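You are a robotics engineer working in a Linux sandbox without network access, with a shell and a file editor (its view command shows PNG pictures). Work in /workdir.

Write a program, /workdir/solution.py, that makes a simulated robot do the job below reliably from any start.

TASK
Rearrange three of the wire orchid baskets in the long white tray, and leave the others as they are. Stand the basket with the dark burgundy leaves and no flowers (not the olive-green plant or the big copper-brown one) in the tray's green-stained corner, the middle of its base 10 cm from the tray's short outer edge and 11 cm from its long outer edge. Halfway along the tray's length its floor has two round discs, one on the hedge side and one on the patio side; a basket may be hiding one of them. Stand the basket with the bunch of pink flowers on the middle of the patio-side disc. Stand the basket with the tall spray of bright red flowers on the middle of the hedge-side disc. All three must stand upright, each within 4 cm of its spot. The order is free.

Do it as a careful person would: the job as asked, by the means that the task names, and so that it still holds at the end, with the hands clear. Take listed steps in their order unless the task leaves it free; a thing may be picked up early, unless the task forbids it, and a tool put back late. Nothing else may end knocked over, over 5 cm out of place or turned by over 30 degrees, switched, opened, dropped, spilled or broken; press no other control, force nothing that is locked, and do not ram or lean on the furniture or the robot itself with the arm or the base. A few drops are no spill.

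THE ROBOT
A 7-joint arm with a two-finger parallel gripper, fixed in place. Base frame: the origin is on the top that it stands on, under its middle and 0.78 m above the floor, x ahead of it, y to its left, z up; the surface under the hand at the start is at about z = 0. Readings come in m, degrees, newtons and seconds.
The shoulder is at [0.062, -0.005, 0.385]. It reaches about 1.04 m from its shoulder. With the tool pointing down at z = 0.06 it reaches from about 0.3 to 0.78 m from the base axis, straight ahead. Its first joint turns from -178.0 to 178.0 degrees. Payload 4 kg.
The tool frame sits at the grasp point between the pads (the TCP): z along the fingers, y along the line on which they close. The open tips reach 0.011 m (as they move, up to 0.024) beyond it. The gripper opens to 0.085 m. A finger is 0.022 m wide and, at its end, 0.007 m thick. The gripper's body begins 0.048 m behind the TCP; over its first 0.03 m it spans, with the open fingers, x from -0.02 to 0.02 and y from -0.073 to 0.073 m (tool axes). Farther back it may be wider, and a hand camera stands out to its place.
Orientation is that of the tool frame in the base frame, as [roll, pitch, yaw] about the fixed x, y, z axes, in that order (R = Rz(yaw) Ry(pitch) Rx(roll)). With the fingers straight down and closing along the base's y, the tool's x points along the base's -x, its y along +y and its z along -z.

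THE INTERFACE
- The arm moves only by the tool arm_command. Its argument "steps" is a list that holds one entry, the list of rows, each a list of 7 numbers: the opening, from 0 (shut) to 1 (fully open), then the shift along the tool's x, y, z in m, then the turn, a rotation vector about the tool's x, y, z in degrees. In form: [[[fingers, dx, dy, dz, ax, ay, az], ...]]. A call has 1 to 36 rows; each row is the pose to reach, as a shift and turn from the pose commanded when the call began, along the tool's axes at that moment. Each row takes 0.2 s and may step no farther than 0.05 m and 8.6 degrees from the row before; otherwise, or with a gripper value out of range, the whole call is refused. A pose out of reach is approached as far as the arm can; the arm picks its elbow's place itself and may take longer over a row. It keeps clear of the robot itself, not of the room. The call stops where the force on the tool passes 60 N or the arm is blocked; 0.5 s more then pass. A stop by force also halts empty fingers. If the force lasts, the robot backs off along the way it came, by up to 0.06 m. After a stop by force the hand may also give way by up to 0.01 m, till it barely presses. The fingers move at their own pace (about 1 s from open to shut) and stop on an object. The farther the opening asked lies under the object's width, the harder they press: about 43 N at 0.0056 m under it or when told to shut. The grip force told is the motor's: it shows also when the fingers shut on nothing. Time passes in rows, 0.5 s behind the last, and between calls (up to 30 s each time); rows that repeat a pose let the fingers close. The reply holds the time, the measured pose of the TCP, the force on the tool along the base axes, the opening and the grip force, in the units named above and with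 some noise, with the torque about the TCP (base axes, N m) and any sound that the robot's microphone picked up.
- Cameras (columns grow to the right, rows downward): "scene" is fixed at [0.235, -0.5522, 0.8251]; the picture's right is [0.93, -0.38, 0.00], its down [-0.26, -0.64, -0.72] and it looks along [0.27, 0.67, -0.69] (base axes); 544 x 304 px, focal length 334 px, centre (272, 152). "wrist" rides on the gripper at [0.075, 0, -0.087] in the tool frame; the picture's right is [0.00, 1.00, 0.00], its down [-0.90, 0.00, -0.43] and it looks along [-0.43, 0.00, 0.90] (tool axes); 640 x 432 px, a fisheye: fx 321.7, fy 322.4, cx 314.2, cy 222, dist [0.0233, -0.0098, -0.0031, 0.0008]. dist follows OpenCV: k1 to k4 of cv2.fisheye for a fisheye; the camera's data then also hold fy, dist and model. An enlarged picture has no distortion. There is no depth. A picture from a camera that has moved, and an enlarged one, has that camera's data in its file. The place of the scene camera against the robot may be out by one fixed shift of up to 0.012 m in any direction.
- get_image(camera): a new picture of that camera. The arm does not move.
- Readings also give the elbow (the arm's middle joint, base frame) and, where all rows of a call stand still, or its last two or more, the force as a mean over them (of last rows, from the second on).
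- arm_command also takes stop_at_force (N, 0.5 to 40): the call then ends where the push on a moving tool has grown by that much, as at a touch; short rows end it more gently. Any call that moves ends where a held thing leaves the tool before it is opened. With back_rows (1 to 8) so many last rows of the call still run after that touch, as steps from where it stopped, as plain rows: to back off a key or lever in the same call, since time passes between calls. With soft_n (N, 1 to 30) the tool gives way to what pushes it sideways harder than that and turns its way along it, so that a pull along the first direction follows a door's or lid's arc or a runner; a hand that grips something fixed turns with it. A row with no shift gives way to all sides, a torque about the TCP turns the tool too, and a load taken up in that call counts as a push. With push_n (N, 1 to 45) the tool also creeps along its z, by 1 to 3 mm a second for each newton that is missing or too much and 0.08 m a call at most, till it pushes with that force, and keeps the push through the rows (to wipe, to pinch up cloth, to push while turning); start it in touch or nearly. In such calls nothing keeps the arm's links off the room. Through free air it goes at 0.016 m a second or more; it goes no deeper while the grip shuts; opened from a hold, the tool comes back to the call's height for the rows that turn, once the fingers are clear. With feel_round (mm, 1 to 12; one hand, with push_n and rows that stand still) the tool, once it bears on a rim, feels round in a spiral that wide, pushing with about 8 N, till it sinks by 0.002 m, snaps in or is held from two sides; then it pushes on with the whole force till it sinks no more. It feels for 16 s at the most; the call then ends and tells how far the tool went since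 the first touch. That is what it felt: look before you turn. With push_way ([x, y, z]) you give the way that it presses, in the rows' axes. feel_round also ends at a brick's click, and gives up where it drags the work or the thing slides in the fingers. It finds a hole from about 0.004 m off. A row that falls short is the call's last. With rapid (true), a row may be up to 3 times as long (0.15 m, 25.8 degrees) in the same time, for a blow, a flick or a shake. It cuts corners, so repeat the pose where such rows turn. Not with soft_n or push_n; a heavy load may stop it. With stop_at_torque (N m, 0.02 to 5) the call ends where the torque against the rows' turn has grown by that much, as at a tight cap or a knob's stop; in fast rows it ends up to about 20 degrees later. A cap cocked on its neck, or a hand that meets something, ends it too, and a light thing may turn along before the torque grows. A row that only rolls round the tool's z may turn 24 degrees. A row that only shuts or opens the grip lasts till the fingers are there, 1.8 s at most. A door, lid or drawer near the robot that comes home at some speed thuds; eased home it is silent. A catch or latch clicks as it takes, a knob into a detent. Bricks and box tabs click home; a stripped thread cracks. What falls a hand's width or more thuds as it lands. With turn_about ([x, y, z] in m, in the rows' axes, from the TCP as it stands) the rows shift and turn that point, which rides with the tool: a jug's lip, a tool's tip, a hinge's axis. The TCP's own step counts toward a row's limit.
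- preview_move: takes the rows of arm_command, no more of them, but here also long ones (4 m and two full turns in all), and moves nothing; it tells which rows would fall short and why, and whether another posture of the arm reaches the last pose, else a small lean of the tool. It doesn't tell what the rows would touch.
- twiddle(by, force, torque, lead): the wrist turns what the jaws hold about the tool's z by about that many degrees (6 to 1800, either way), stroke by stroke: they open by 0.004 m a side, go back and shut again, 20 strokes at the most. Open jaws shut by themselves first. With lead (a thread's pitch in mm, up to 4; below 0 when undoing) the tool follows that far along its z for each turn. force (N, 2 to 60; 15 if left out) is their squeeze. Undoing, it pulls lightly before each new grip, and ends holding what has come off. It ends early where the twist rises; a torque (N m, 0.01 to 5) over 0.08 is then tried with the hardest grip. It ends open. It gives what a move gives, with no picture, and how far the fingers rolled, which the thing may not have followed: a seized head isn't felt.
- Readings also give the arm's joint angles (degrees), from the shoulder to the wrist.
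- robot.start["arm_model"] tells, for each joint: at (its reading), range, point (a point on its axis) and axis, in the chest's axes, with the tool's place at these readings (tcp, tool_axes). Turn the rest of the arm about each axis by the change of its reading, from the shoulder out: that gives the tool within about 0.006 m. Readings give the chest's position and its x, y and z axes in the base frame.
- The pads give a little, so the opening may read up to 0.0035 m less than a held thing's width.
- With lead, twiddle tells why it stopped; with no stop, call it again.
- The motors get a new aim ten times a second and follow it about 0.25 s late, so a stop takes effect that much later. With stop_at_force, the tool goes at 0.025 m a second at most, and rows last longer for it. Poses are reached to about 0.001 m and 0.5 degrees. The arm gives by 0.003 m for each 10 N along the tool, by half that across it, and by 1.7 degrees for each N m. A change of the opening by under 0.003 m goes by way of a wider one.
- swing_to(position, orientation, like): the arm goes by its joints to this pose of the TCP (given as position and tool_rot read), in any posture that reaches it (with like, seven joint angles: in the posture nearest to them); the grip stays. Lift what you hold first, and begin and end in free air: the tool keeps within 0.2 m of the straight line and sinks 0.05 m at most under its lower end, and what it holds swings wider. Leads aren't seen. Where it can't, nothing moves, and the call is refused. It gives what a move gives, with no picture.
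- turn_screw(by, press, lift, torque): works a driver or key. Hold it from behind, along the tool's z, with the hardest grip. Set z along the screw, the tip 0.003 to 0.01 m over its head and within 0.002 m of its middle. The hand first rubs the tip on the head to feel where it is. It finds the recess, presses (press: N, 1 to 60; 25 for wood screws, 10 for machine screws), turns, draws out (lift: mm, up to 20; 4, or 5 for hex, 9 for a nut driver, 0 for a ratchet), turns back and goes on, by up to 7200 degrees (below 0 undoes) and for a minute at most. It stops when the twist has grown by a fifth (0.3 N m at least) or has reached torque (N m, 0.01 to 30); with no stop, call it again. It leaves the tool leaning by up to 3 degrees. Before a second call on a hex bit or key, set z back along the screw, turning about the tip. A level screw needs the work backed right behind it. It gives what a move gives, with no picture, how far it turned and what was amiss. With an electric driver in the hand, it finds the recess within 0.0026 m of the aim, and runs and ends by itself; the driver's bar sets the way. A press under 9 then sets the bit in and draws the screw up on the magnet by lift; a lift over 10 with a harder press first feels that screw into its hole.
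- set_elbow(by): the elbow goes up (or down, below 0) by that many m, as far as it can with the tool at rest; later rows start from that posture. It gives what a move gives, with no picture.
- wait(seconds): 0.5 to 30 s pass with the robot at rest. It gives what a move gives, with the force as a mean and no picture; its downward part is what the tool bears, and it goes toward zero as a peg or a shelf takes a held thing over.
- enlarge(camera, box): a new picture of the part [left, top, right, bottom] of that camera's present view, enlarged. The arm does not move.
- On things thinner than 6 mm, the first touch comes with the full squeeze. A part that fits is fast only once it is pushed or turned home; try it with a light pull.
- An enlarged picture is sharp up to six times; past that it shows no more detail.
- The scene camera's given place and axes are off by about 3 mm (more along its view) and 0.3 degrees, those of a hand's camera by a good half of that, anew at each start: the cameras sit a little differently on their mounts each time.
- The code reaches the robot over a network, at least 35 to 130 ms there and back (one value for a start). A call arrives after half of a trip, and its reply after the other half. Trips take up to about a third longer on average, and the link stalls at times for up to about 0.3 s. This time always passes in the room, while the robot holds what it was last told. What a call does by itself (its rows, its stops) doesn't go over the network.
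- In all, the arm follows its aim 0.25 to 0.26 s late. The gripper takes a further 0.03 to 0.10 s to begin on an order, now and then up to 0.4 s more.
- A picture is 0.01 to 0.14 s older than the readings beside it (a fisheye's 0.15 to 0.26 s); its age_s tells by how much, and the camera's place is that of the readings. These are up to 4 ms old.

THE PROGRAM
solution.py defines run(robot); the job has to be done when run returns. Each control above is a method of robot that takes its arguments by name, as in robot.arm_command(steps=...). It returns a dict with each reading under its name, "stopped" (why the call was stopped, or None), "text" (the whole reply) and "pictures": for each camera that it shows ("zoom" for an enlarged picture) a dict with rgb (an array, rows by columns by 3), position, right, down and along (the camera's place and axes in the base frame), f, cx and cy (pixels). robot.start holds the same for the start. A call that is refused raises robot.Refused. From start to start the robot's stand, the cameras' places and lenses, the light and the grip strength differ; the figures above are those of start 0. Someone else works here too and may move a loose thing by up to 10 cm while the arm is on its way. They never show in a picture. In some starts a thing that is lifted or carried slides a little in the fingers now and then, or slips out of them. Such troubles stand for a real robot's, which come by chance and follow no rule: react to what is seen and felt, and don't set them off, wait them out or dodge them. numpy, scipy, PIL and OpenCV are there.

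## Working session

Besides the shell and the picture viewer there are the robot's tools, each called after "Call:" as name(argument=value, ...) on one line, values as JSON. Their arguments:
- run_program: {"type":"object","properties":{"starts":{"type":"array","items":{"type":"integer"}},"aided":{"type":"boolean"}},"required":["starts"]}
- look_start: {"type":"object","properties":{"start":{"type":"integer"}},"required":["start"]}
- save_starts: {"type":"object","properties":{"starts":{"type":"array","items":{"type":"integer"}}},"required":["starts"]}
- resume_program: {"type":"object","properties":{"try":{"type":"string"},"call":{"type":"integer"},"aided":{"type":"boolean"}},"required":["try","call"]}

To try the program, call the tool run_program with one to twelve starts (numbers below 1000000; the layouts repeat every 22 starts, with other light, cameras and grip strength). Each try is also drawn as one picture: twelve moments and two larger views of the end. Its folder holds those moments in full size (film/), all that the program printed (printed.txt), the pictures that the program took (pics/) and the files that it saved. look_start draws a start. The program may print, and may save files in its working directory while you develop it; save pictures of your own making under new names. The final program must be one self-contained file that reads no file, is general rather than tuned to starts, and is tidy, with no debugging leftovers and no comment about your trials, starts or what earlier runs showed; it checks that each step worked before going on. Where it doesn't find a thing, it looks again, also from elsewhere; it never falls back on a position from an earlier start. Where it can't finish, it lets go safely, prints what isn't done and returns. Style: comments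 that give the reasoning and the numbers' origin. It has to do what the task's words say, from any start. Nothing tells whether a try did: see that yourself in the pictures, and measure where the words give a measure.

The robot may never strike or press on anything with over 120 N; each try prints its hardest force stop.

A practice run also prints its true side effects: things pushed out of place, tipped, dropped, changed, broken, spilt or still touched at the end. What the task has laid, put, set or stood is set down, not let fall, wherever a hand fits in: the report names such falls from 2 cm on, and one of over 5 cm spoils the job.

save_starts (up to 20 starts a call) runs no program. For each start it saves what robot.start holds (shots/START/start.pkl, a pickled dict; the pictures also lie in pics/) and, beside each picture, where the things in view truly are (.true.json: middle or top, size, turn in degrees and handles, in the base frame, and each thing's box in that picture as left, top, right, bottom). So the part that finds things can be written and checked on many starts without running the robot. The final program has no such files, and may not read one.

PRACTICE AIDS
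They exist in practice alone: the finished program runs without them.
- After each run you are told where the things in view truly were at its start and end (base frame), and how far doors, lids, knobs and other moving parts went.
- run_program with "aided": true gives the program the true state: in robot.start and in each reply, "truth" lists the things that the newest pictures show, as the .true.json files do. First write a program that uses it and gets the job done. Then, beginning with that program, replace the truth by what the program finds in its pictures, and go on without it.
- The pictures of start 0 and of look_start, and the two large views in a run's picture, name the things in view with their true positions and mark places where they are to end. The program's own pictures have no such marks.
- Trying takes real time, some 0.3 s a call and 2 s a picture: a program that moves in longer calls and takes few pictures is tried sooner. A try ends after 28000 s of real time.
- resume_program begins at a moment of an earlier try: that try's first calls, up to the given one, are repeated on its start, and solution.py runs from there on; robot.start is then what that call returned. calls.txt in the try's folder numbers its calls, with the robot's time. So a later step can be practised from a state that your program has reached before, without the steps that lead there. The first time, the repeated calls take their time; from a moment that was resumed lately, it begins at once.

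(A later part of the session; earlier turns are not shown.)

```bash
cd /workdir; wc -l dev/main.py dev/trace.py; cat dev/build.sh; sed -n 1,420p dev/main.py
```

```text
  901 dev/main.py
   46 dev/trace.py
  947 total
#!/bin/sh
cd /workdir; cat dev/main.py dev/trace.py "$@" > solution.py
"""Stand three of the wire orchid baskets on their spots in the long white tray.

Everything is found with the wrist camera: wire models of the tray and of a
basket are laid over the lines in pictures from several places, and the baskets
are told apart by leaves and flowers. A basket is pinched by the bow on top of
its hanger, carried just above the tray's floor and set down by touch. The tray
is surveyed anew before every move, so a basket that slipped, or that someone
shifted, is simply taken again from where it now stands.

Lengths are in m, angles in degrees, forces in N, all in the base frame.
"""
import cv2
import numpy as np
from scipy.optimize import linear_sum_assignment
from scipy.spatial import cKDTree
from scipy.spatial.transform import Rotation

# The tray as measured; u runs along it and v across it, from its middle.
TRAY_HALF = np.array([0.5, 0.2])
RIM_Z, CORNER_RADIUS = 0.05, 0.05
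FLOOR_Z, DISC_Z, DISC_RADIUS = 0.005, 0.014, 0.043
DISCS = np.array([(-0.018, 0.078), (-0.020, -0.086),      # the pair halfway along
                  (-0.323, 0.080), (-0.330, -0.084), (0.307, 0.082), (0.309, -0.080)])
CORNER_INSET = np.array([0.10, 0.11])                     # from the task's words

# A basket as measured, from the knot where its four hanger wires meet. The bow
# above the knot has four upright loops, one along each diagonal.
KNOT_HEIGHT, RIM_DROP, FOOT_HALF = 0.224, 0.16, 0.036
LOOP_TIP, LOOP_RISE = 0.031, 0.005
CAGE_DROP = [0.008, 0.02, 0.04, 0.06, 0.08, 0.10, 0.12, 0.14, 0.16, 0.224]
CAGE_RADIUS = [0.004, 0.009, 0.020, 0.031, 0.042, 0.051, 0.058, 0.0615, 0.063, 0.05]
WEIGHT = 3.6

# The robot: from its description, and the wrist's place from its arm model.
FULL_OPENING = 0.085
CAMERA_IN_TOOL = np.array([0.075, 0, -0.087])
CAMERA_AXES = np.array([[0, 1, 0], [-0.903, 0, -0.430], [-0.430, 0, 0.903]])
SHOULDER, WRIST_BACK = np.array([0.06, 0, 0.385]), 0.31
WRIST_RANGE = (0.30, 0.705)      # from the shoulder; leaves the elbow some bend each way
ELBOW_UP = [0, 10, 0, 80, 0, 55, 0]

TRAVEL_Z = 0.38                  # the tallest flowers end at about 0.30
CARRY_Z = DISC_Z + 0.014         # of the foot: clears the discs, yet a slip is a short fall
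GOOD_ENOUGH = 0.02               # half of the task's tolerance
ROUNDS = 12                      # three moves and a check, with room for mishaps
ORDER = ("burgundy", "pink", "red")
UP = np.array([0.0, 0.0, 1.0])


class Trouble(Exception):
    """A step did not work out; the hand is to let go and the tray be looked at again."""


# ---------------------------------------------------------------- geometry

def level(heading):
    """Level unit vector(s) of a heading."""
    h = np.radians(heading)
    return np.stack([np.cos(h), np.sin(h), 0 * h], -1)


def bearing(point):
    return np.degrees(np.arctan2(point[1], point[0]))


def wrapped(angle, period=360):
    return (angle + period / 2) % period - period / 2


def grid(*axes):
    return np.stack(np.meshgrid(*axes, indexing="ij"), -1).reshape(-1, len(axes))


def apart(a, b):
    """Distance in the plan."""
    return np.linalg.norm(np.asarray(a)[..., :2] - np.asarray(b)[..., :2], axis=-1)


def tool_axes(heading, tilt):
    """Fingers down, swung by tilt toward the heading; the camera is on the far side."""
    forward, t = level(heading), np.radians(tilt)
    x = np.cos(t) * forward + np.sin(t) * UP
    z = np.sin(t) * forward - np.cos(t) * UP
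    return np.column_stack([x, np.cross(z, x), z])


def reachable(position, axes):
    wrist = position - WRIST_BACK * axes[:, 2]
    return WRIST_RANGE[0] < np.linalg.norm(wrist - SHOULDER) < WRIST_RANGE[1]


def segments(curves):
    """Polylines as an array of segments, [segment, end, xyz]."""
    return np.concatenate([np.stack([c[:-1], c[1:]], 1) for c in curves]).astype(np.float32)


def climb(score, start, spread, rounds=6):
    """Local maximum of a rough score: sample around the best guess and narrow down."""
    rng = np.random.default_rng(0)
    best, spread = np.array(start, float), np.array(spread, float)
    for _ in range(rounds):
        tries = best + rng.standard_normal((200, len(best))) * spread
        elite = tries[np.argsort(-score(tries))[:20]]
        best, spread = elite.mean(0), (spread + elite.std(0)) / 2
    return best, score(best[None])[0]


def peaks(points, scores, gap, count):
    """Indices of the best scores, no two of their points nearer than gap."""
    scores, found = scores.copy(), []
    for _ in range(count):
        found.append(np.argmax(scores))
        scores[np.linalg.norm(points - points[found[-1]], axis=1) < gap] = -np.inf
    return found


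# ---------------------------------------------------------------- pictures

class View:
    """An enlarged, and so undistorted, picture of the wrist camera."""

    def __init__(self, picture, opening):
        self.place = np.array(picture["position"], np.float32)
        self.axes = np.array([picture[k] for k in ("right", "down", "along")], np.float32)
        self.f, self.cx, self.cy = picture["f"], picture["cx"], picture["cy"]
        rgb = np.asarray(picture["rgb"], np.float32)
        # The logarithm makes a wire in the shade as plain as one in the sun.
        self.log = np.log(rgb.mean(2) + 25)
        self.free = ~self._hand(opening)
        self._lines = {}
        # The bright, unclipped greys are the tray: scale colours so that it is (1, 1, 1).
        low, high = rgb.min(2), rgb.max(2)
        grey = (low > np.percentile(low, 70)) & (high < 245) & (low > 0.7 * high)
        cast = np.median(rgb[grey], 0) if grey.any() else np.ones(3)
        rgb = cv2.GaussianBlur(rgb, (0, 0), 0.8) * cast.mean() / cast
        self.rgb = (rgb / max(np.percentile(low, 97), 1)).astype(np.float32)

    def _hand(self, opening):
        """Pixels that show the gripper: rays that cross it at its front, middle or back."""
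        rows, columns = np.indices(self.log.shape)
        rays = np.stack([(columns - self.cx) / self.f, (rows - self.cy) / self.f,
                         np.ones(rows.shape)], -1) @ CAMERA_AXES
        tips = 0.015 + 0.2 * (FULL_OPENING - opening)     # they advance as they shut
        hand = np.zeros(rows.shape, bool)
        for x in (0.014, 0, -0.014):
            length = (x - CAMERA_IN_TOOL[0]) / np.minimum(rays[..., 0], -1e-3)
            aside = np.abs(length * rays[..., 1]) - opening / 2
            z = length * rays[..., 2] + CAMERA_IN_TOOL[2]
            hand |= (z < tips) & (aside < 0.02 + 0.7 * (tips - z)) & ((aside > -0.003) | (z < -0.055))
        return hand

    def pixels(self, points):
        seen_from = self.axes @ np.asarray(points, np.float32).reshape(-1, 3).T - (self.axes @ self.place)[:, None]
        x, y, z = seen_from.reshape(3, *points.shape[:-1])
        z = np.maximum(z, 1e-3)
        return self.cx + self.f * x / z, self.cy + self.f * y / z

    def read(self, image, column, row):
        """Values of an image at these pixels, and which of them the camera really sees."""
        height, width = self.log.shape
        inside = (column >= 0) & (column < width - 1) & (row >= 0) & (row < height - 1)
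        index = np.where(inside, (row + 0.5).astype(np.int32) * width + (column + 0.5).astype(np.int32), 0)
        return image.reshape(height * width, *image.shape[2:])[index], inside & self.free.ravel()[index]

    def at(self, image, points):
        return self.read(image, *self.pixels(points))

    def sees(self, points):
        return self.at(self.free, points)[1]

    def colours(self, points):
        values, seen = self.at(self.rgb, points)
        return values[seen]

    def lines(self, blur):
        """Local line direction (structure tensor) as a complex number of twice its angle.

        White wire is lighter than the hedge but darker than the sunlit tray, so
        only its direction counts. The size is near 1 for any clear line, and
        falls off for brightness steps under about 5 %, which is the cameras' grain.
        """
        key = round(2 * np.log2(max(blur, 0.7)))
        if key not in self._lines:
            wide = 2 ** (key / 2)
            fine = max(0.7, 0.4 * wide)
            gy, gx = np.gradient(cv2.GaussianBlur(self.log, (0, 0), fine))
            xx, yy, xy = (cv2.GaussianBlur(g, (0, 0), wide) for g in (gx * gx, gy * gy, gx * gy))
            self._lines[key] = ((yy - xx - 2j * xy) / (xx + yy + (0.02 / fine) ** 2)).astype(np.complex64)
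        return self._lines[key]


def match(views, placed, poses, blur):
    """How well a wire model lies on lines of the pictures in each pose: 0 by chance, 1 at best.

    placed(poses) gives the model's segments; blur (m) is how far off a line may be.
    """
    scores = []
    for first in range(0, len(poses), 1000):
        wires = placed(poses[first:first + 1000])
        middle = wires.reshape(-1, 3)[::37].mean(0)
        total = count = 0
        for view in views:
            column, row = view.pixels(wires)
            dc, dr = column[..., 1] - column[..., 0], row[..., 1] - row[..., 0]
            lines = view.lines(view.f * blur / np.linalg.norm(middle - view.place))
            line, seen = view.read(lines, column[..., 0] + dc / 2, row[..., 0] + dr / 2)
            along = (line.real * (dc * dc - dr * dr) + line.imag * 2 * dc * dr) / (dc * dc + dr * dr + 1e-6)
            total, count = total + (along * seen).sum(1), count + seen.sum(1)
        # A pose that is mostly out of sight must not win on the little that shows.
        scores.append(total / np.maximum(count, 0.8 * wires.shape[1]))
    return np.concatenate(scores)


def share(views, points, test):
    """The share of the colours seen at these points that pass test(red, green, blue)."""
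    colours = np.concatenate([view.colours(points) for view in views])
    return test(*colours.T).mean() if len(colours) else 0.0


# ---------------------------------------------------------------- the tray

def tray_wires():
    """The rim's outer edge with its round corners, then the discs' edges."""
    corners = [np.r_[sign * (TRAY_HALF - CORNER_RADIUS), RIM_Z] + CORNER_RADIUS * level(90 * k + np.linspace(0, 90, 5))
               for k, sign in enumerate(np.array([(1, 1), (-1, 1), (-1, -1), (1, -1)]))]
    sides = [np.linspace(corners[k - 1][-1], corners[k][0], 17 if k % 2 else 13) for k in range(4)]
    return segments(corners + sides), segments([np.r_[disc, 0] + DISC_EDGE for disc in DISCS])


def laid(poses, points):
    """Points of a flat thing's own frame for each pose (x, y, heading) of it."""
    turn = Rotation.from_euler("z", poses[:, 2:3], degrees=True).as_matrix().astype(np.float32)
    out = points.reshape(-1, 3).astype(np.float32) @ turn.transpose(0, 2, 1)
    out[..., :2] += poses[:, None, :2]
    return out.reshape(len(poses), *points.shape)


DISC_EDGE = DISC_RADIUS * level(np.arange(0, 361, 30)) + DISC_Z * UP
RIM_WIRES, DISC_WIRES = tray_wires()
TRAY_WIRES = np.concatenate([RIM_WIRES, DISC_WIRES])


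def tray_match(views, poses, blur):
    return match(views, lambda p: laid(p, TRAY_WIRES), poses, blur)


def search_tray(view):
    """The tray's rough pose from one picture, anywhere within reach; None if it isn't there."""
    low, high = view.rgb.min(2), view.rgb.max(2)
    pale = (low > 0.2) & (low > 0.62 * high)              # white, also in the shade
    rim = RIM_WIRES[::3, 0] * [0.96, 0.9, 1]

    def paleness(poses):
        value, seen = view.at(pale, laid(poses, rim))
        return (value & seen).sum(1) / np.maximum(seen.sum(1), 0.7 * len(rim))

    poses = grid(np.arange(0.2, 1.0, 0.016), np.arange(-0.6, 0.6, 0.016), np.arange(0, 180, 2))
    poses = np.concatenate([part[paleness(part) > 0.65] for part in np.array_split(poses, 20)])
    if not len(poses):
        return None
    poses = np.concatenate([poses, poses + [0, 0, 180]])  # the discs are not quite symmetric
    scores = tray_match([view], poses, 0.009) + paleness(poses)
    fits = []
    for index in peaks(poses * [1, 1, 0.006], scores, 0.04, 8):
        pose = poses[index]
        for blur in (0.005, 0.002):
            pose, score = climb(lambda p: tray_match([view], p, blur) + paleness(p), pose, [2 * blur, 2 * blur, 200 * blur])
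        fits.append((score, pose))
    pose = max(fits, key=lambda fit: fit[0])[1]
    return pose if tray_match([view], pose[None], 0.002)[0] > 0.4 else None


class Tray:
    """The tray's pose and its discs, refined in a set of pictures."""

    def __init__(self, views, rough):
        self.pose, self.score = climb(lambda p: tray_match(views, p, 0.0015), rough, [0.008, 0.008, 0.5], 8)
        self.discs = self.point(DISCS, DISC_Z)
        # A disc that shows is taken where it is seen; a hidden one stays where the tray has it.
        edge = segments([DISC_EDGE])
        for disc in self.discs[:2]:
            pose, score = climb(lambda p: match(views, lambda q: laid(q, edge), p, 0.0015),
                                np.r_[disc[:2], 0], [0.006, 0.006, 0])
            if score > 0.6:
                disc[:2] = pose[:2]

    def point(self, uv, z):
        uv = np.asarray(uv, float)
        return laid(self.pose[None], np.concatenate([uv, np.full(uv.shape[:-1] + (1,), z)], -1))[0].astype(float)

    def steady(self, foot):
        """Whether a foot there stands on the middle of a disc or clear of them all."""
        gap = apart(self.discs, foot).min()
        return gap < GOOD_ENOUGH or gap > DISC_RADIUS + FOOT_HALF * np.sqrt(2)

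    def landmarks(self, views, feet):
        """Signs (u, v) of the green corner and sign of v on the hedge side; None if unclear."""
        signs = grid([-1, 1], [-1, 1])
        patch = grid(*[np.linspace(-0.04, 0.04, 17)] * 2)
        stain = []
        for sign in signs:
            middle = sign * (TRAY_HALF - CORNER_INSET)
            covered = any(apart(foot, self.point(middle, 0)) < 0.07 for foot in feet)
            # Algae are yellow-green, rust is red; a plant's leaves might pass for a stain.
            green = share(views, self.point(middle + patch, FLOOR_Z), lambda r, g, b: (g > 1.2 * b) & (r < 1.08 * g))
            stain.append(green * (0.2 if covered else 1))
        beside = grid(np.linspace(-0.3, 0.4, 30), np.linspace(0.05, 0.15, 6) + TRAY_HALF[1])
        hedge = [share(views, self.point(beside * [1, side], RIM_Z), lambda r, g, b: (g > r) & (g > 1.2 * b))
                 for side in (-1, 1)]
        if max(stain) < max(0.05, 2 * sorted(stain)[-2]) or max(hedge) < max(0.2, 2 * min(hedge)):
            return None
        return signs[np.argmax(stain)], (-1, 1)[np.argmax(hedge)]

    def spots(self, corner, hedge):
        """Where each basket's foot is to stand."""
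        uv = corner * (TRAY_HALF - CORNER_INSET)
        # On the very spot the foot would brush the next disc: go 8 mm clear of it,
        # which is halfway between that disc and the start of the end wall.
        disc = DISCS[np.argmin(apart(DISCS, uv))]
        uv[0] = corner[0] * max(abs(uv[0]), abs(disc[0]) + DISC_RADIUS + FOOT_HALF + 0.008)
        on_hedge_side = int(np.sign(DISCS[1, 1]) == hedge)
        return {"burgundy": self.point(uv, FLOOR_Z),
                "pink": self.discs[1 - on_hedge_side], "red": self.discs[on_hedge_side]}


# ---------------------------------------------------------------- the baskets
# A basket's shape is nine numbers: the knot's x, y, z; its turns about z, x and y;
# where the body hangs under the knot (the hangers are bent a little); the loops' reach.

def basket_wires():
    """The bow's loops; then the hanger wires and the rim, whose sides bulge."""
    t = np.radians(np.arange(-150, 151, 25))
    loop = np.c_[LOOP_TIP - 0.0135 * (1 - np.cos(t)), LOOP_RISE + 0.0082 * np.sin(t)]
    drop = np.linspace(0.012, RIM_DROP, 16)
    hanger = np.c_[np.interp(drop, CAGE_DROP, CAGE_RADIUS), -drop]
    loops, hangers = ([c[:, :1] * level(h) + c[:, 1:] * UP for h in (45, 135, 225, 315)] for c in (loop, hanger))
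    around = np.arange(0, 361, 15)
    rim = level(around) * (0.0575 - 0.0055 * np.cos(np.radians(4 * around)))[:, None] - RIM_DROP * UP
    return segments(loops), segments(hangers + [rim])


def basket_solid():
    """Points that fill a basket and its bow, for keeping things apart."""
    points = grid(*[np.arange(-0.063, 0.064, 0.009)] * 2, np.arange(-KNOT_HEIGHT, 0.036, 0.009))
    radius = np.where(points[:, 2] > -0.008, LOOP_TIP, np.interp(-points[:, 2], CAGE_DROP, CAGE_RADIUS))
    return points[(apart(points, [0, 0]) < radius) & (np.abs(points[:, :2]).max(1) < 0.055)]


BOW_WIRES, CAGE_WIRES = basket_wires()
ALL_WIRES = np.concatenate([BOW_WIRES, CAGE_WIRES])
TOP_WIRES = ALL_WIRES[ALL_WIRES[:, 1, 2] > -0.04]
SOLID = basket_solid()
FOOT_CORNERS = grid([-FOOT_HALF, FOOT_HALF], [-FOOT_HALF, FOOT_HALF], [-KNOT_HEIGHT])


def shaped(shapes, points):
    """Points of the basket's own frame for each of these shapes."""
    x, y, z = points.reshape(-1, 3).T
    in_bow, hang = z > -0.005, np.clip(-z / RIM_DROP, 0, 1)
    turn = Rotation.from_euler("zxy", shapes[:, 3:6], degrees=True).as_matrix()
    # Each point is a sum of the basket's axes, the loops' extra reach, the bend and the knot.
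    terms = np.concatenate([turn, turn[..., :2] * (shapes[:, 8, None, None] / LOOP_TIP - 1),
                            turn[..., :2] @ shapes[:, 6:8, None], shapes[:, :3, None]], 2)
    weights = np.c_[x, y, z, x * in_bow, y * in_bow, hang, np.ones(len(z))]
    placed = weights.astype(np.float32) @ terms.transpose(0, 2, 1).astype(np.float32)
    return placed.reshape(len(shapes), *points.shape)


def basket_match(views, wires, blur):
    return lambda shapes: match(views, lambda s: shaped(s, wires), shapes, blur)


class Basket:
    def __init__(self, shape, score):
        self.shape, self.score = shape, score
        self.knot, self.yaw, self.lean = shape[:3], shape[3], np.hypot(*shape[4:6])
        self.turn = Rotation.from_euler("zxy", shape[3:6], degrees=True)
        corners = self.points(FOOT_CORNERS)
        self.foot, self.lowest = corners.mean(0), corners[:, 2].min()

    def points(self, own):
        return shaped(self.shape[None], own)[0].astype(float)

    def carried(self, before, after):
        """The basket once a hand that holds it has gone from one pose to another."""
        turn = Rotation.from_matrix(after[1] @ before[1].T)
        knot = after[0] + turn.apply(self.knot - before[0])
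        return Basket(np.r_[knot, (turn * self.turn).as_euler("zxy", degrees=True), self.shape[6:]], self.score)


def fit_basket(views, body):
    """The basket whose body is about there: first its bow, then the cage under it."""
    # A bent hanger (0.02) and a foot on a disc's edge (0.04) put the knot this far aside.
    offsets = grid(*[np.arange(-0.06, 0.061, 0.004)] * 2)
    offsets = offsets[apart(offsets, [0, 0]) < 0.062]
    upright = grid(KNOT_HEIGHT + np.array([FLOOR_Z, DISC_Z]), range(0, 90, 10), [0], [0], [0], [0], [LOOP_TIP])
    shapes = np.c_[np.repeat(body[:2] + offsets, len(upright), 0), np.tile(upright, (len(offsets), 1))]
    fits = []
    for index in peaks(shapes[:, :2], basket_match(views, TOP_WIRES, 0.002)(shapes), 0.009, 4):
        shape, _ = climb(basket_match(views, TOP_WIRES, 0.0014), shapes[index],
                         [0.002, 0.002, 0.003, 4, 0, 0, 0.01, 0.01, 0], 5)
        hung = np.tile(shape, (len(offsets), 1))
        hung[:, 6:8] = offsets
        shape = hung[np.argmax(basket_match(views, CAGE_WIRES, 0.002)(hung))]
        fits.append(Basket(*climb(basket_match(views, ALL_WIRES, 0.0012), shape,
                                  [0.001, 0.001, 0.001, 2, 0, 0, 0.002, 0.002, 0.001])))
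    return max(fits, key=lambda basket: basket.score - 5 * max(0, apart(basket.foot, body) - 0.03))


def fit_lean(views, basket):
    """Share the body's offset out between a lean of the whole and a bend of the hanger."""
    def leaning(shapes):
        shapes = shapes.copy()
        swing = RIM_DROP * np.radians(np.c_[shapes[:, 5], -shapes[:, 4], 0 * shapes[:, 4]])
        shapes[:, 6:8] += basket.turn.inv().apply(swing)[:, :2]       # the rim stays in place
        return shapes

    shape, score = climb(lambda s: basket_match(views, ALL_WIRES, 0.0012)(leaning(s)), basket.shape,
                         [0.001, 0.001, 0.001, 1, 5, 5, 0.001, 0.001, 0], 8)
    tilted = Basket(leaning(shape[None])[0], score)
```

```bash
cd /workdir; sed -n 420,900p dev/main.py
```

```text
    tilted = Basket(leaning(shape[None])[0], score)
    return tilted if tilted.lean > 4 else basket          # on a disc's edge it is 7 or more


def find_baskets(views, tray):
    """Every basket in the tray: a dark clump of stones with a hanger over it."""
    us, vs = np.arange(-0.45, 0.45, 0.004), np.arange(-0.16, 0.16, 0.004)
    points = tray.point(grid(us, vs), 0.045)              # the height of the stones

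    def smooth(values):
        return cv2.GaussianBlur(values.reshape(len(us), len(vs)).astype(np.float32), (0, 0), 5).ravel()

    # The tray keeps 45 % of its blue in the shade; stones and leaves have less than 30 %.
    darkness = []
    for view in views:
        dark, seen = view.at(view.rgb[..., 2] < 0.3, points)
        darkness.append(np.where(smooth(seen) > 0.8, smooth(dark & seen), np.nan))
    darkness = np.nan_to_num(np.fmin.reduce(darkness))
    baskets = []
    for index in peaks(points, darkness, 0.08, 9):
        body = points[index]
        showing = [view for view in views if view.sees(np.array([body, body + 0.19 * UP])).all()]
        if darkness[index] > 0.3 and len(showing) > 1:
            baskets.append(fit_basket(showing, body))
    kept = []
    for basket in sorted(baskets, key=lambda b: -b.score):
        if basket.score > 0.35 and all(apart(basket.foot, other.foot) > 0.08 for other in kept):
            kept.append(basket)
    return kept


def find_flowers(views, tray):
    """Points in space that are pink, or red and high up, from (nearly) every side."""
    tests = {"pink": ((0.03, 0.2), lambda r, g, b: (r > 1.3 * g) & (b > 1.12 * g) & (r > 0.3)),
             "red": ((0.17, 0.33), lambda r, g, b: (r > 2 * g) & (r > 1.8 * b) & (r > 0.12))}
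    plan = tray.point(grid(np.arange(-0.55, 0.55, 0.006), np.arange(-0.26, 0.26, 0.006)), 0)
    flowers = {}
    for name, (heights, test) in tests.items():
        points = np.concatenate([plan + z * UP for z in np.arange(*heights, 0.006)])
        hits = misses = 0
        for view in views:
            mask = cv2.dilate(test(*np.moveaxis(view.rgb, 2, 0)).astype(np.uint8), np.ones((5, 5))) > 0
            hit, seen = view.at(mask, points)
            hits, misses = hits + (hit & seen), misses + (~hit & seen)
        flowers[name] = points[(hits >= 2) & (misses <= hits // 4)]
    return flowers


def name_baskets(views, baskets, flowers):
    """Give each basket the name that suits it best, no name twice.

    The red spray leans as near to its neighbour as to its own basket, so the olive
    and the copper plant are named as well: that rules them out for the rest.
    """
    disc = grid(*[np.arange(-0.045, 0.045, 0.002)] * 2, [0.07])
    disc = disc[apart(disc, [0, 0]) < 0.045]
    names, suits = ("burgundy", "olive", "copper", "pink", "red"), []
    for basket in baskets:
        colours = np.concatenate([view.colours(basket.foot + disc) for view in views]) + 1e-3
        r, g, b = colours[(colours[:, 2] < 0.3) & (colours.max(1) > 0.08)].T
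        redder, yellower = np.log(r / g), np.log(g / b)
        # Each plant's own hue makes up about half of what shows in its basket.
        hues = [(redder > 0.15) & (yellower < 0.4 * redder),
                (yellower > 0.3) & (redder < 0.5 * yellower),
                (redder > 0.2) & (yellower > 0.6 * redder) & (redder > 0.7 * yellower)]
        # Flowers hang within about 0.1 of their basket.
        gaps = [apart(np.median(flowers[name], 0), basket.foot) if len(flowers[name]) else 1 for name in names[3:]]
        suits.append([hue.sum() / max(len(hue), 1) / 0.5 for hue in hues] + [np.clip(2 - gap / 0.1, 0, 1) for gap in gaps])
    suits = np.array(suits).reshape(-1, len(names))
    return {names[j]: baskets[i] for i, j in zip(*linear_sum_assignment(suits, maximize=True)) if suits[i, j] > 0.4}


class Scene:
    """What a set of pictures shows of the tray and what is in it."""

    def __init__(self, views, rough):
        self.views = views
        self.tray = Tray(views, rough)
        self.baskets = find_baskets(views, self.tray)
        self.flowers = find_flowers(views, self.tray)
        self.named = name_baskets(views, self.baskets, self.flowers)

    def own_flowers(self, name):
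        return self.flowers.get(name, np.zeros((0, 3)))

    def obstacles(self, name):
        """All that this basket, and the hand with it, must keep off."""
        parts = [basket.points(SOLID) for basket in self.baskets if basket is not self.named[name]]
        parts += [points for owner, points in self.flowers.items() if owner != name]
        return cKDTree(np.concatenate(parts))


# ---------------------------------------------------------------- planning

def room(tree, points):
    """The gap between points and obstacles; more than 0.03 is as good as 0.03."""
    return min(tree.query(points, distance_upper_bound=0.03)[0].min(initial=1), 0.03)


def hand_points(width, opening):
    """The gripper in the tool frame: fingers over their closing stroke, body, camera."""
    def box(x, y, z, step):
        return grid(*[np.linspace(a, b, int((b - a) / step) + 2) for a, b in (x, y, z)])

    half = np.concatenate([box((-0.011, 0.011), (width / 2, opening / 2 + 0.008), (-0.02, 0.018), 0.007),
                           box((-0.015, 0.015), (width / 2, opening / 2 + 0.022), (-0.048, -0.02), 0.01),
                           box((-0.02, 0.02), (0, 0.073), (-0.078, -0.048), 0.015),
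                           box((-0.04, 0.04), (0, 0.05), (-0.2, -0.09), 0.02),
                           box((0.04, 0.095), (0, 0.025), (-0.12, -0.08), 0.02)])
    return np.concatenate([half, half * [1, -1, 1]])


class Grasp:
    """A pinch on the tips of two loops of the bow, one of eight around it.

    Heading along a diagonal, the pads meet opposite tips and the basket hangs
    plumb. Heading along a side, they meet the two near tips: that keeps the
    fingers off flowers beside the bow, but the basket may swing a few degrees.
    """
    DEPTH = 0.009       # the tips start this high on the pads, which leaves 0.02 for a slide
    RUN_IN = 0.09       # the last stretch is along the fingers

    def __init__(self, basket, eighth, tilt):
        self.heading, self.tilt, self.opposite = basket.yaw + 45 * eighth, tilt, eighth % 2 == 1
        reach = basket.shape[8] * (1 if self.opposite else np.sqrt(0.5))
        self.width = 2 * reach + 0.002                    # the wire is 0.002 thick
        self.opening = min(self.width + 0.022, FULL_OPENING)
        pinch = LOOP_RISE * UP - (0 if self.opposite else reach) * level(45 * eighth)
        self.axes = basket.turn.as_matrix() @ tool_axes(45 * eighth, tilt)
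        t = np.radians(tilt)
        on_pad = [min(self.DEPTH * np.sin(t), 0.005), 0, -self.DEPTH * np.cos(t)]
        self.position = basket.knot + basket.turn.apply(pinch) - self.axes @ on_pad
        self.before = self.position - self.RUN_IN * self.axes[:, 2]
        self.eighth = eighth


class Plan:
    """A grasp, the hand's pose at the spot, and the foot's way there."""

    def __init__(self, scene, name, basket, grasp, spot):
        self.grasp, self.spot = grasp, spot
        # Between the disc and the end wall, the foot fits only square to the tray.
        turn = wrapped(scene.tray.pose[2] - basket.yaw, 90) if spot[2] < DISC_Z - 1e-3 else 0
        self.axes = tool_axes(grasp.heading + turn, grasp.tilt)
        self.start = basket.foot
        self.hand_over_foot = self.axes @ grasp.axes.T @ (grasp.position - basket.foot)
        self.position = spot + self.hand_over_foot
        self.hand = grasp.position + hand_points(grasp.width, grasp.opening) @ grasp.axes.T
        self.load = np.concatenate([basket.points(SOLID[::5]), scene.own_flowers(name)[::5], self.hand[::3]])
        self.way = None

    def in_reach(self):
        return all(reachable(position - back * axes[:, 2], axes) for back in (0, Grasp.RUN_IN)
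                   for position, axes in ((self.grasp.position, self.grasp.axes), (self.position, self.axes)))

    def room_for_hand(self, trees):
        run_in = np.concatenate([self.hand - back * self.grasp.axes[:, 2] for back in (0, 0.03, 0.06)])
        return min(room(tree, run_in) for tree in trees)

    def find_way(self, tray, obstacles):
        """Go straight, or round one corner if that gives more room; return the least room."""
        swing = Rotation.from_matrix(self.axes @ self.grasp.axes.T).as_rotvec()

        def rated(*corners):
            way = np.concatenate([np.linspace(a, b, int(apart(a, b) / 0.01) + 2)[1:]
                                  for a, b in zip((self.start, *corners), (*corners, self.spot))])
            way[:, 2] = CARRY_Z
            gaps = np.array([room(obstacles, foot + Rotation.from_rotvec(swing * (k + 1) / len(way)).apply(self.load - self.start))
                             for k, foot in enumerate(way)])
            return len(way) + 2e5 * (np.maximum(0.02 - gaps, 0) ** 2).sum(), gaps.min(), way

        best = rated()
        if best[1] < 0.012:
            corners = tray.point(grid(np.arange(-0.4, 0.41, 0.04), np.arange(-0.12, 0.121, 0.04)), 0)
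            detour = apart(corners, self.start) + apart(corners, self.spot) - apart(self.start, self.spot)
            best = min([best] + [rated(corner) for corner in corners[detour < 0.15]], key=lambda r: r[0])
        self.way = best[2]
        return best[1]


def plans_for(scene, name, basket, spot):
    """The workable plans for moving a basket, best first."""
    obstacles, found = scene.obstacles(name), []
    trees = [obstacles, cKDTree(scene.own_flowers(name))]
    for eighth in range(8):
        # The least tilt that reaches; the hand points away from the robot, more or less.
        plans = (Plan(scene, name, basket, Grasp(basket, eighth, tilt), spot) for tilt in range(10, 61, 5))
        plan = next((plan for plan in plans if plan.in_reach()), None)
        askew = abs(wrapped(basket.yaw + 45 * eighth - bearing(basket.knot)))
        if plan and askew < 80:
            gap = plan.room_for_hand(trees)
            cost = 200 * max(0, 0.015 - gap) + (0 if plan.grasp.opposite else 1) + askew / 90
            if gap > 0.004:
                found.append((cost, plan))
    # The obstacles' points are 0.009 apart, so a gap under 0.006 may be an overlap.
    return (plan for _, plan in sorted(found, key=lambda f: f[0]) if plan.find_way(scene.tray, obstacles) > 0.006)


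# ---------------------------------------------------------------- the arm

class Arm:
    def __init__(self, robot):
        self.robot, self.reading = robot, robot.start
        self.fingers = 1.0
        self.opening = FULL_OPENING      # what the fingers open to when they let go
        self.tare = 0.0

    @property
    def position(self):
        return np.array(self.reading["position"], float)

    @property
    def axes(self):
        return Rotation.from_euler("xyz", self.reading["tool_rot"], degrees=True).as_matrix()

    @property
    def pose(self):
        return self.position, self.axes

    def _row(self, position, axes):
        """A pose as the shift and turn from the present one."""
        return np.r_[self.axes.T @ (position - self.position), Rotation.from_matrix(self.axes.T @ axes).as_rotvec(degrees=True)]

    def _send(self, rows, **options):
        self.reading = self.robot.arm_command(steps=[[[self.fingers, *map(float, row)] for row in rows]], **options)

    def go(self, position, axes=None, step=0.035, **options):
        """Move in a straight line; tell whether the hand got there."""
        row = self._row(position, self.axes if axes is None else axes)
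        count = int(max(np.linalg.norm(row[:3]) / step, np.linalg.norm(row[3:]) / 8)) + 1
        self._send([row * k / count for k in range(1, min(count, 36) + 1)], **options)
        if self.reading["stopped"]:
            return False
        if count > 36:
            return self.go(position, axes, step, **options)
        return np.linalg.norm(self.position - position) < 0.006

    def must_go(self, position, axes=None, **options):
        if not self.go(position, axes, **options):
            raise Trouble(f"the hand did not get where it was sent ({self.reading['stopped'] or 'out of reach'})")

    def can_go(self, poses):
        rows = [[self.fingers, *map(float, self._row(*pose))] for pose in poses]
        return not self.robot.preview_move(steps=[rows]).get("would fall short")

    def rise(self, z):
        if self.position[2] < z - 0.005:
            self.go(np.r_[self.position[:2], z])

    def swing(self, position, axes):
        """Go to a pose high above the tray by the joints, which also puts the elbow up."""
        self.rise(TRAVEL_Z + 0.07)                        # a swing may sink by 0.05
        turn = Rotation.from_matrix(axes).as_euler("xyz", degrees=True)
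        self.reading = self.robot.swing_to(position=position.tolist(), orientation=turn.tolist(), like=ELBOW_UP)

    def set_fingers(self, opening):
        self.fingers = float(opening / FULL_OPENING)
        self._send([np.zeros(6)])

    def load(self):
        """The weight on the hand, as a mean over a second at rest."""
        self.reading = self.robot.wait(seconds=1.0)
        return self.tare - self.reading["ft_force"][2]

    def lower(self):
        """Go down until something else bears the basket; tell whether it does."""
        floor = FLOOR_Z + KNOT_HEIGHT - 0.02              # for the hand, with any grasp
        for _ in range(3):
            if self.load() < WEIGHT / 2:
                return True
            self.go(np.r_[self.position[:2], floor], step=0.003, stop_at_force=0.7 * WEIGHT)
        return self.load() < WEIGHT / 2

    def let_go(self):
        """Set down whatever hangs in the fingers, open them and back out."""
        if self.fingers == 0 and self.reading["width"] > 0.001:
            self.lower()
            self.set_fingers(self.opening)
        if self.position[2] < TRAVEL_Z - 0.1:
            self.go(self.position - Grasp.RUN_IN * self.axes[:, 2], step=0.02)
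        self.rise(TRAVEL_Z)
        if self.fingers < 1:
            self.set_fingers(FULL_OPENING)

    def picture(self, target, half):
        """An enlargement around a point: unlike the plain picture it is exposed for that part."""
        x, y, z = CAMERA_AXES @ (self.axes.T @ (target - self.position) - CAMERA_IN_TOOL)
        # The fisheye's 322 pixels to the radian are close enough for aiming.
        pixel = [314, 222] + 322 * np.arctan2(np.hypot(x, y), z) * np.array([x, y]) / (np.hypot(x, y) + 1e-9)
        column, row = np.clip(pixel, half, [640 - half, 432 - half]).astype(int).tolist()
        reply = self.robot.enlarge(camera="wrist", box=[column - half, row - half, column + half, row + half])
        return View(reply["pictures"]["zoom"], self.reading["width"])

    def picture_from(self, camera, target, half):
        """Bring the camera to a place, with the target above the fingers in its picture."""
        heading = bearing(camera)
        best = 15 + np.degrees(np.arctan2((target - camera) @ level(heading), camera[2] - target[2]))
        for tilt in sorted(range(0, 70, 5), key=lambda t: abs(t - best)):
            axes = tool_axes(heading, tilt)
            if reachable(camera - axes @ CAMERA_IN_TOOL, axes):
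                break
        self.go(camera - axes @ CAMERA_IN_TOOL, axes)     # a picture from nearby does as well
        return self.picture(target, half)


# ---------------------------------------------------------------- the job

class Job:
    def __init__(self, robot):
        self.arm = Arm(robot)
        self.rough = None                # the tray's pose as last seen
        self.landmarks = None
        self.mishaps = 0                 # each one shifts the places that the camera looks from
        self.left = list(ORDER)

    def overview(self):
        """One wide picture from high up; turn to either side until the tray is in it."""
        for heading in (0, 35, -35):
            axes = tool_axes(heading, 35)
            self.arm.swing(np.array([0.5, 0, 0.55]), axes)
            view = self.arm.picture(self.arm.position + 0.4 * axes[:, 2] - 0.12 * axes[:, 0], 216)
            if self.rough is None:
                self.rough = search_tray(view)
            if self.rough is not None:
                return view
        raise Trouble("the tray is not to be seen")

    def survey(self):
        """Pictures from along the tray, so that each basket shows in several."""
        views = [self.overview()]
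        shift = (0, 0.05, -0.05)[self.mishaps % 3]
        targets = laid(self.rough[None], grid(np.linspace(-0.4, 0.4, 5), [0], [0.1]))[0].astype(float)
        for target in sorted(targets, key=np.linalg.norm):
            distance = np.clip(apart(target, [0, 0]) - 0.1, 0.33, 0.75)
            camera = distance * level(bearing(target)) + shift * level(bearing(target) + 90) + 0.62 * UP
            views.append(self.arm.picture_from(camera, target, 180))
        scene = Scene(views, self.rough)
        if scene.tray.score < 0.4:
            self.rough = None
            raise Trouble("the tray is not where it seemed to be")
        self.rough = scene.tray.pose
        self.landmarks = self.landmarks or scene.tray.landmarks(views, [b.foot for b in scene.baskets])
        if not self.landmarks:
            raise Trouble("the green corner or the hedge side is not clear")
        return scene

    def inspect(self, basket):
        """Three close pictures from around a basket: its shape to about 3 mm."""
        out = level(bearing(basket.foot))
        side = np.cross(UP, out)
        middle = np.r_[basket.foot[:2], 0.49] + (0, 0.03, -0.03)[self.mishaps % 3] * side
        middle -= out * np.clip(apart(basket.foot, [0, 0]) - 0.45, -0.05, 0.14)      # nor too near the robot
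        views = [self.arm.picture_from(middle + ahead * out + aside * side, basket.foot + 0.15 * UP, 135)
                 for ahead, aside in ((0.04, 0.09), (-0.08, 0), (0.04, -0.09))]
        close = fit_lean(views, fit_basket(views, basket.foot))
        if close.score < 0.38 or apart(close.foot, basket.foot) > 0.03:
            raise Trouble("a basket is no longer where it was seen")
        return close, views

    def confirm(self, basket, half):
        """Make sure by a new picture that the basket stands where it stood."""
        view = self.arm.picture(basket.knot - 0.04 * UP, half)
        shape, score = climb(basket_match([view], ALL_WIRES, 0.0014), basket.shape, [0.002, 0.002, 0.002, 2, 0, 0, 0.002, 0.002, 0])
        if score < 0.33 or apart(shape, basket.knot) > 0.007:
            raise Trouble("the basket has been shifted")
        return Basket(shape, score)

    def pick_up(self, basket, grasp):
        """Pinch the bow and return the basket as seen between the fingers."""
        arm = self.arm
        arm.opening = grasp.opening
        arm.must_go(np.r_[grasp.before[:2], TRAVEL_Z], grasp.axes)
        arm.set_fingers(grasp.opening)
        arm.must_go(grasp.before, grasp.axes)
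        self.confirm(basket, 120)
        arm.must_go(grasp.position, grasp.axes, step=0.01, stop_at_force=3)
        basket = self.confirm(basket, 160)
        arm.tare -= arm.load()
        arm.set_fingers(0)
        if abs(arm.reading["width"] - grasp.width) > 0.007:
            raise Trouble("the fingers did not shut on the bow's tips")
        return basket

    def watch(self, expected):
        """The basket as it now hangs in the hand: it may have slid down, turned or swung."""
        view = self.arm.picture(expected.knot - 0.06 * UP, 160)
        fits = []
        for slide in (0, 0.007, 0.014):
            shape = expected.shape - np.r_[slide * UP, np.zeros(6)]
            shape, _ = climb(basket_match([view], ALL_WIRES, 0.002), shape, [0.001, 0.001, 0.003, 2, 3, 3, 0, 0, 0], 5)
            fits.append(Basket(*climb(basket_match([view], ALL_WIRES, 0.0012), shape, [0.001, 0.001, 0.002, 1, 1, 1, 0, 0, 0], 5)))
        basket = max(fits, key=lambda fit: fit.score)
        if basket.score < 0.3:
            raise Trouble("the basket does not hang in the hand as it should")
        return basket

    def carry(self, basket, plan, tray):
        """Lift the basket and take it along its way in short stretches, checking after each."""
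        arm = self.arm
        width, grasped, hanging = arm.reading["width"], arm.pose, basket.knot[2] - arm.position[2]
        swing = Rotation.from_matrix(plan.axes @ grasped[1].T).as_rotvec()
        # The basket stands on the floor or on a disc, which tells how far off the pictures' heights are.
        error = basket.lowest - np.clip(basket.lowest, FLOOR_Z, DISC_Z)

        def stretch(foot, part):
            """Bring the foot over a point, with that part of the whole turn made."""
            before, axes = arm.pose, Rotation.from_rotvec(swing * part).as_matrix() @ grasped[1]
            turned = basket.carried(before, (arm.position, axes))
            shift = np.r_[(foot - turned.foot)[:2], CARRY_Z + error - turned.lowest]
            arrived = arm.go(arm.position + shift, axes, step=0.012)
            light = arm.tare - arm.reading["ft_force"][2] < WEIGHT / 2
            if abs(arm.reading["width"] - width) > 0.005 or (light and not arrived):
                raise Trouble("the basket slipped out of the pinch")
            if not arrived:
                raise Trouble("the hand was stopped on its way")
            return self.watch(basket.carried(before, arm.pose))

        basket = stretch(basket.foot, 0)
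        if arm.load() < WEIGHT / 2:
            basket = stretch(basket.foot, 0)
            if arm.load() < WEIGHT / 2:
                raise Trouble("the basket did not come up")
        done, last = 0, len(plan.way)
        while done < last:
            # A basket that has slid halfway down the pads is set down at the next flat place.
            if hanging - (basket.knot[2] - arm.position[2]) > 0.011 and last == len(plan.way):
                if tray.steady(basket.foot) and last - done > 3:
                    break
                last = next((k + 1 for k in range(done, last) if tray.steady(plan.way[k])), last)
            done = min(done + 6, last)
            basket = stretch(plan.way[done - 1], done / len(plan.way))
        if done == len(plan.way) and apart(basket.foot, plan.spot) > 0.003:
            basket = stretch(plan.spot, 1)
        if not arm.lower():
            raise Trouble("nothing takes the basket's weight")

    def move(self, scene, name, spot):
        """Take a basket to its spot; False if there is no clear way to do so now."""
        if any(apart(other.foot, spot) < 0.105 for other in scene.baskets if other is not scene.named[name]):
            return False                                  # a basket is 0.104 across
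        basket, views = self.inspect(scene.named[name])
        scene.flowers = find_flowers(scene.views + views, scene.tray)
        for plan in plans_for(scene, name, basket, spot):
            grasp = plan.grasp
            if self.arm.can_go([(np.r_[grasp.before[:2], TRAVEL_Z], grasp.axes), (grasp.before, grasp.axes),
                                (grasp.position, grasp.axes), (plan.position, plan.axes)]):
                self.carry(self.pick_up(basket, grasp), plan, scene.tray)
                return True
        return False

    def round(self):
        """Look, and move one basket that is not on its spot; True once all three stand right."""
        scene = self.survey()
        spots = scene.tray.spots(*self.landmarks)
        self.left = [name for name in ORDER
                     if name not in scene.named or apart(scene.named[name].foot, spots[name]) > GOOD_ENOUGH + 0.005]
        if not self.left:
            self.left = list(ORDER)
            for name in ORDER:
                close, _ = self.inspect(scene.named[name])
                if apart(close.foot, spots[name]) < GOOD_ENOUGH and close.lean == 0:
                    self.left.remove(name)
                    print(f"The {name} basket stands upright, {1000 * apart(close.foot, spots[name]):.0f} mm from its spot.")
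            if not self.left:
                return True
        if not any(self.move(scene, name, spots[name]) for name in self.left if name in scene.named):
            raise Trouble("no basket that is still to be moved is both in sight and free to go")
        return False


def run(robot):
    job = Job(robot)
    for _ in range(ROUNDS):
        try:
            if job.round():
                print("All three baskets stand on their spots.")
                return
        except (Trouble, robot.Refused) as trouble:
            job.mishaps += 1
            print(f"Looking again: {trouble}.")
        job.arm.let_go()
```

```bash
cd /workdir; cat dev/trace.py; grep -v "^  #" runs/016_start14/out.txt | cut -c1-220 | wc -l
```

```text
# ---- development trace (appended by dev/build.sh)
import time as _time, pickle as _pickle
_T={}; _LOG=[]
def _log(*a): open('out.txt','a').write(' '.join(map(str,a))+'\n')
def _f(v,k=1000): return '('+','.join('%.0f'%(x*k) for x in v)+')'
def _near(b):
    T=[t for n,t in _T.items() if n.endswith('basket') and 'handles' in t]
    if not T: return ''
    t=min(T,key=lambda t:np.linalg.norm(np.array(t['handles'][0])-b.knot))
    return ' | true %s dK%s dyaw%.0f tilt%d low%.0f c%s'%(t['name'][:4],_f(b.knot-t['handles'][0]),wrapped(b.yaw-t['yaw'],90),t['tilt'],1000*t['foot_top_z'][0],_f(t['centre'][:2]))
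def _b(b): return 'foot%s K%s yaw%.0f lean%.1f low%.0f bend%.0f tip%.1f s%.2f'%(_f(b.foot[:2]),_f(b.knot),b.yaw,b.lean,1000*b.lowest,1000*np.hypot(*b.shape[6:8]),1000*b.shape[8],b.score)+_near(b)
class _Robot:
    def __init__(s,r): s._r=r; s.start=r.start; s.Refused=r.Refused; s.n=0
    def __getattr__(s,k):
        def call(**kw):
            r=getattr(s._r,k)(**kw); s.n+=1
            for t in r.get('truth',[]): _T[t['name']]=t
            if k=='enlarge': _LOG.append(dict(n=s.n,T={k:v for k,v in _T.items() if 'basket' in k})); _pickle.dump(_LOG,open('log.pkl','wb'))
            elif k=='preview_move': _log('  #%d preview'%s.n,r.get('would fall short'))
            else: _log('  #%d %s t%s p%s F%s w%s gf%s q%s %s'%(s.n,k[:4],r['clock'],_f(r['position']),r['ft_force'],r['width'],r['gripper_force'],_f(r['joint angles'],1),(r['stopped'] or '')[:70]))
            return r
        return call
def _wrap(owner,name,show):
    f=owner[name] if isinstance(owner,dict) else getattr(owner,name)
    def g(*a,**k):
        t=_time.process_time()
        try: r=f(*a,**k)
        except Trouble as e: _log('TROUBLE in',name,e); raise
        _log(name,show(r,*a),'[%.1fs]'%(_time.process_time()-t)); return r
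    if isinstance(owner,dict): owner[name]=g
    else: setattr(owner,name,g)
_G=globals()
_wrap(_G,'fit_basket',lambda r,v,body:'n%d body%s '%(len(v),_f(body[:2]))+_b(r))
_wrap(_G,'fit_lean',lambda r,*a:_b(r))
_wrap(_G,'search_tray',lambda r,*a:r)
_wrap(Job,'survey',lambda r,j:'tray%s %.1f s%.2f n%d '%(_f(r.tray.pose[:2]),r.tray.pose[2],r.tray.score,len(r.baskets))+' '.join(n+_f(b.foot[:2]) for n,b in r.named.items())+' spots '+' '.join(_f(p[:2]) for p in r.tray.spots(*j.landmarks).values())+str({k:len(v) for k,v in r.flowers.items()}))
_wrap(Job,'confirm',lambda r,*a:_b(r))
_wrap(Job,'watch',lambda r,j,e:'slide%.0f '%(1000*(e.knot[2]-r.knot[2]))+_b(r))
_wrap(Job,'pick_up',lambda r,j,b,g:'heading%.0f tilt%d opp%d w%.1f'%(g.heading,g.tilt,g.opposite,1000*g.width))
_wrap(Job,'carry',lambda r,*a:'')
_wrap(Job,'inspect',lambda r,*a:'')
_wrap(Plan,'room_for_hand',lambda r,p,t:'heading%.0f tilt%d opp%d gap%.0f'%(p.grasp.heading,p.grasp.tilt,p.grasp.opposite,1000*r))
_wrap(Plan,'find_way',lambda r,p,*a:'gap%.0f len%d'%(1000*r,len(p.way)))
_run=run
def run(robot): _run(_Robot(robot))
310
```

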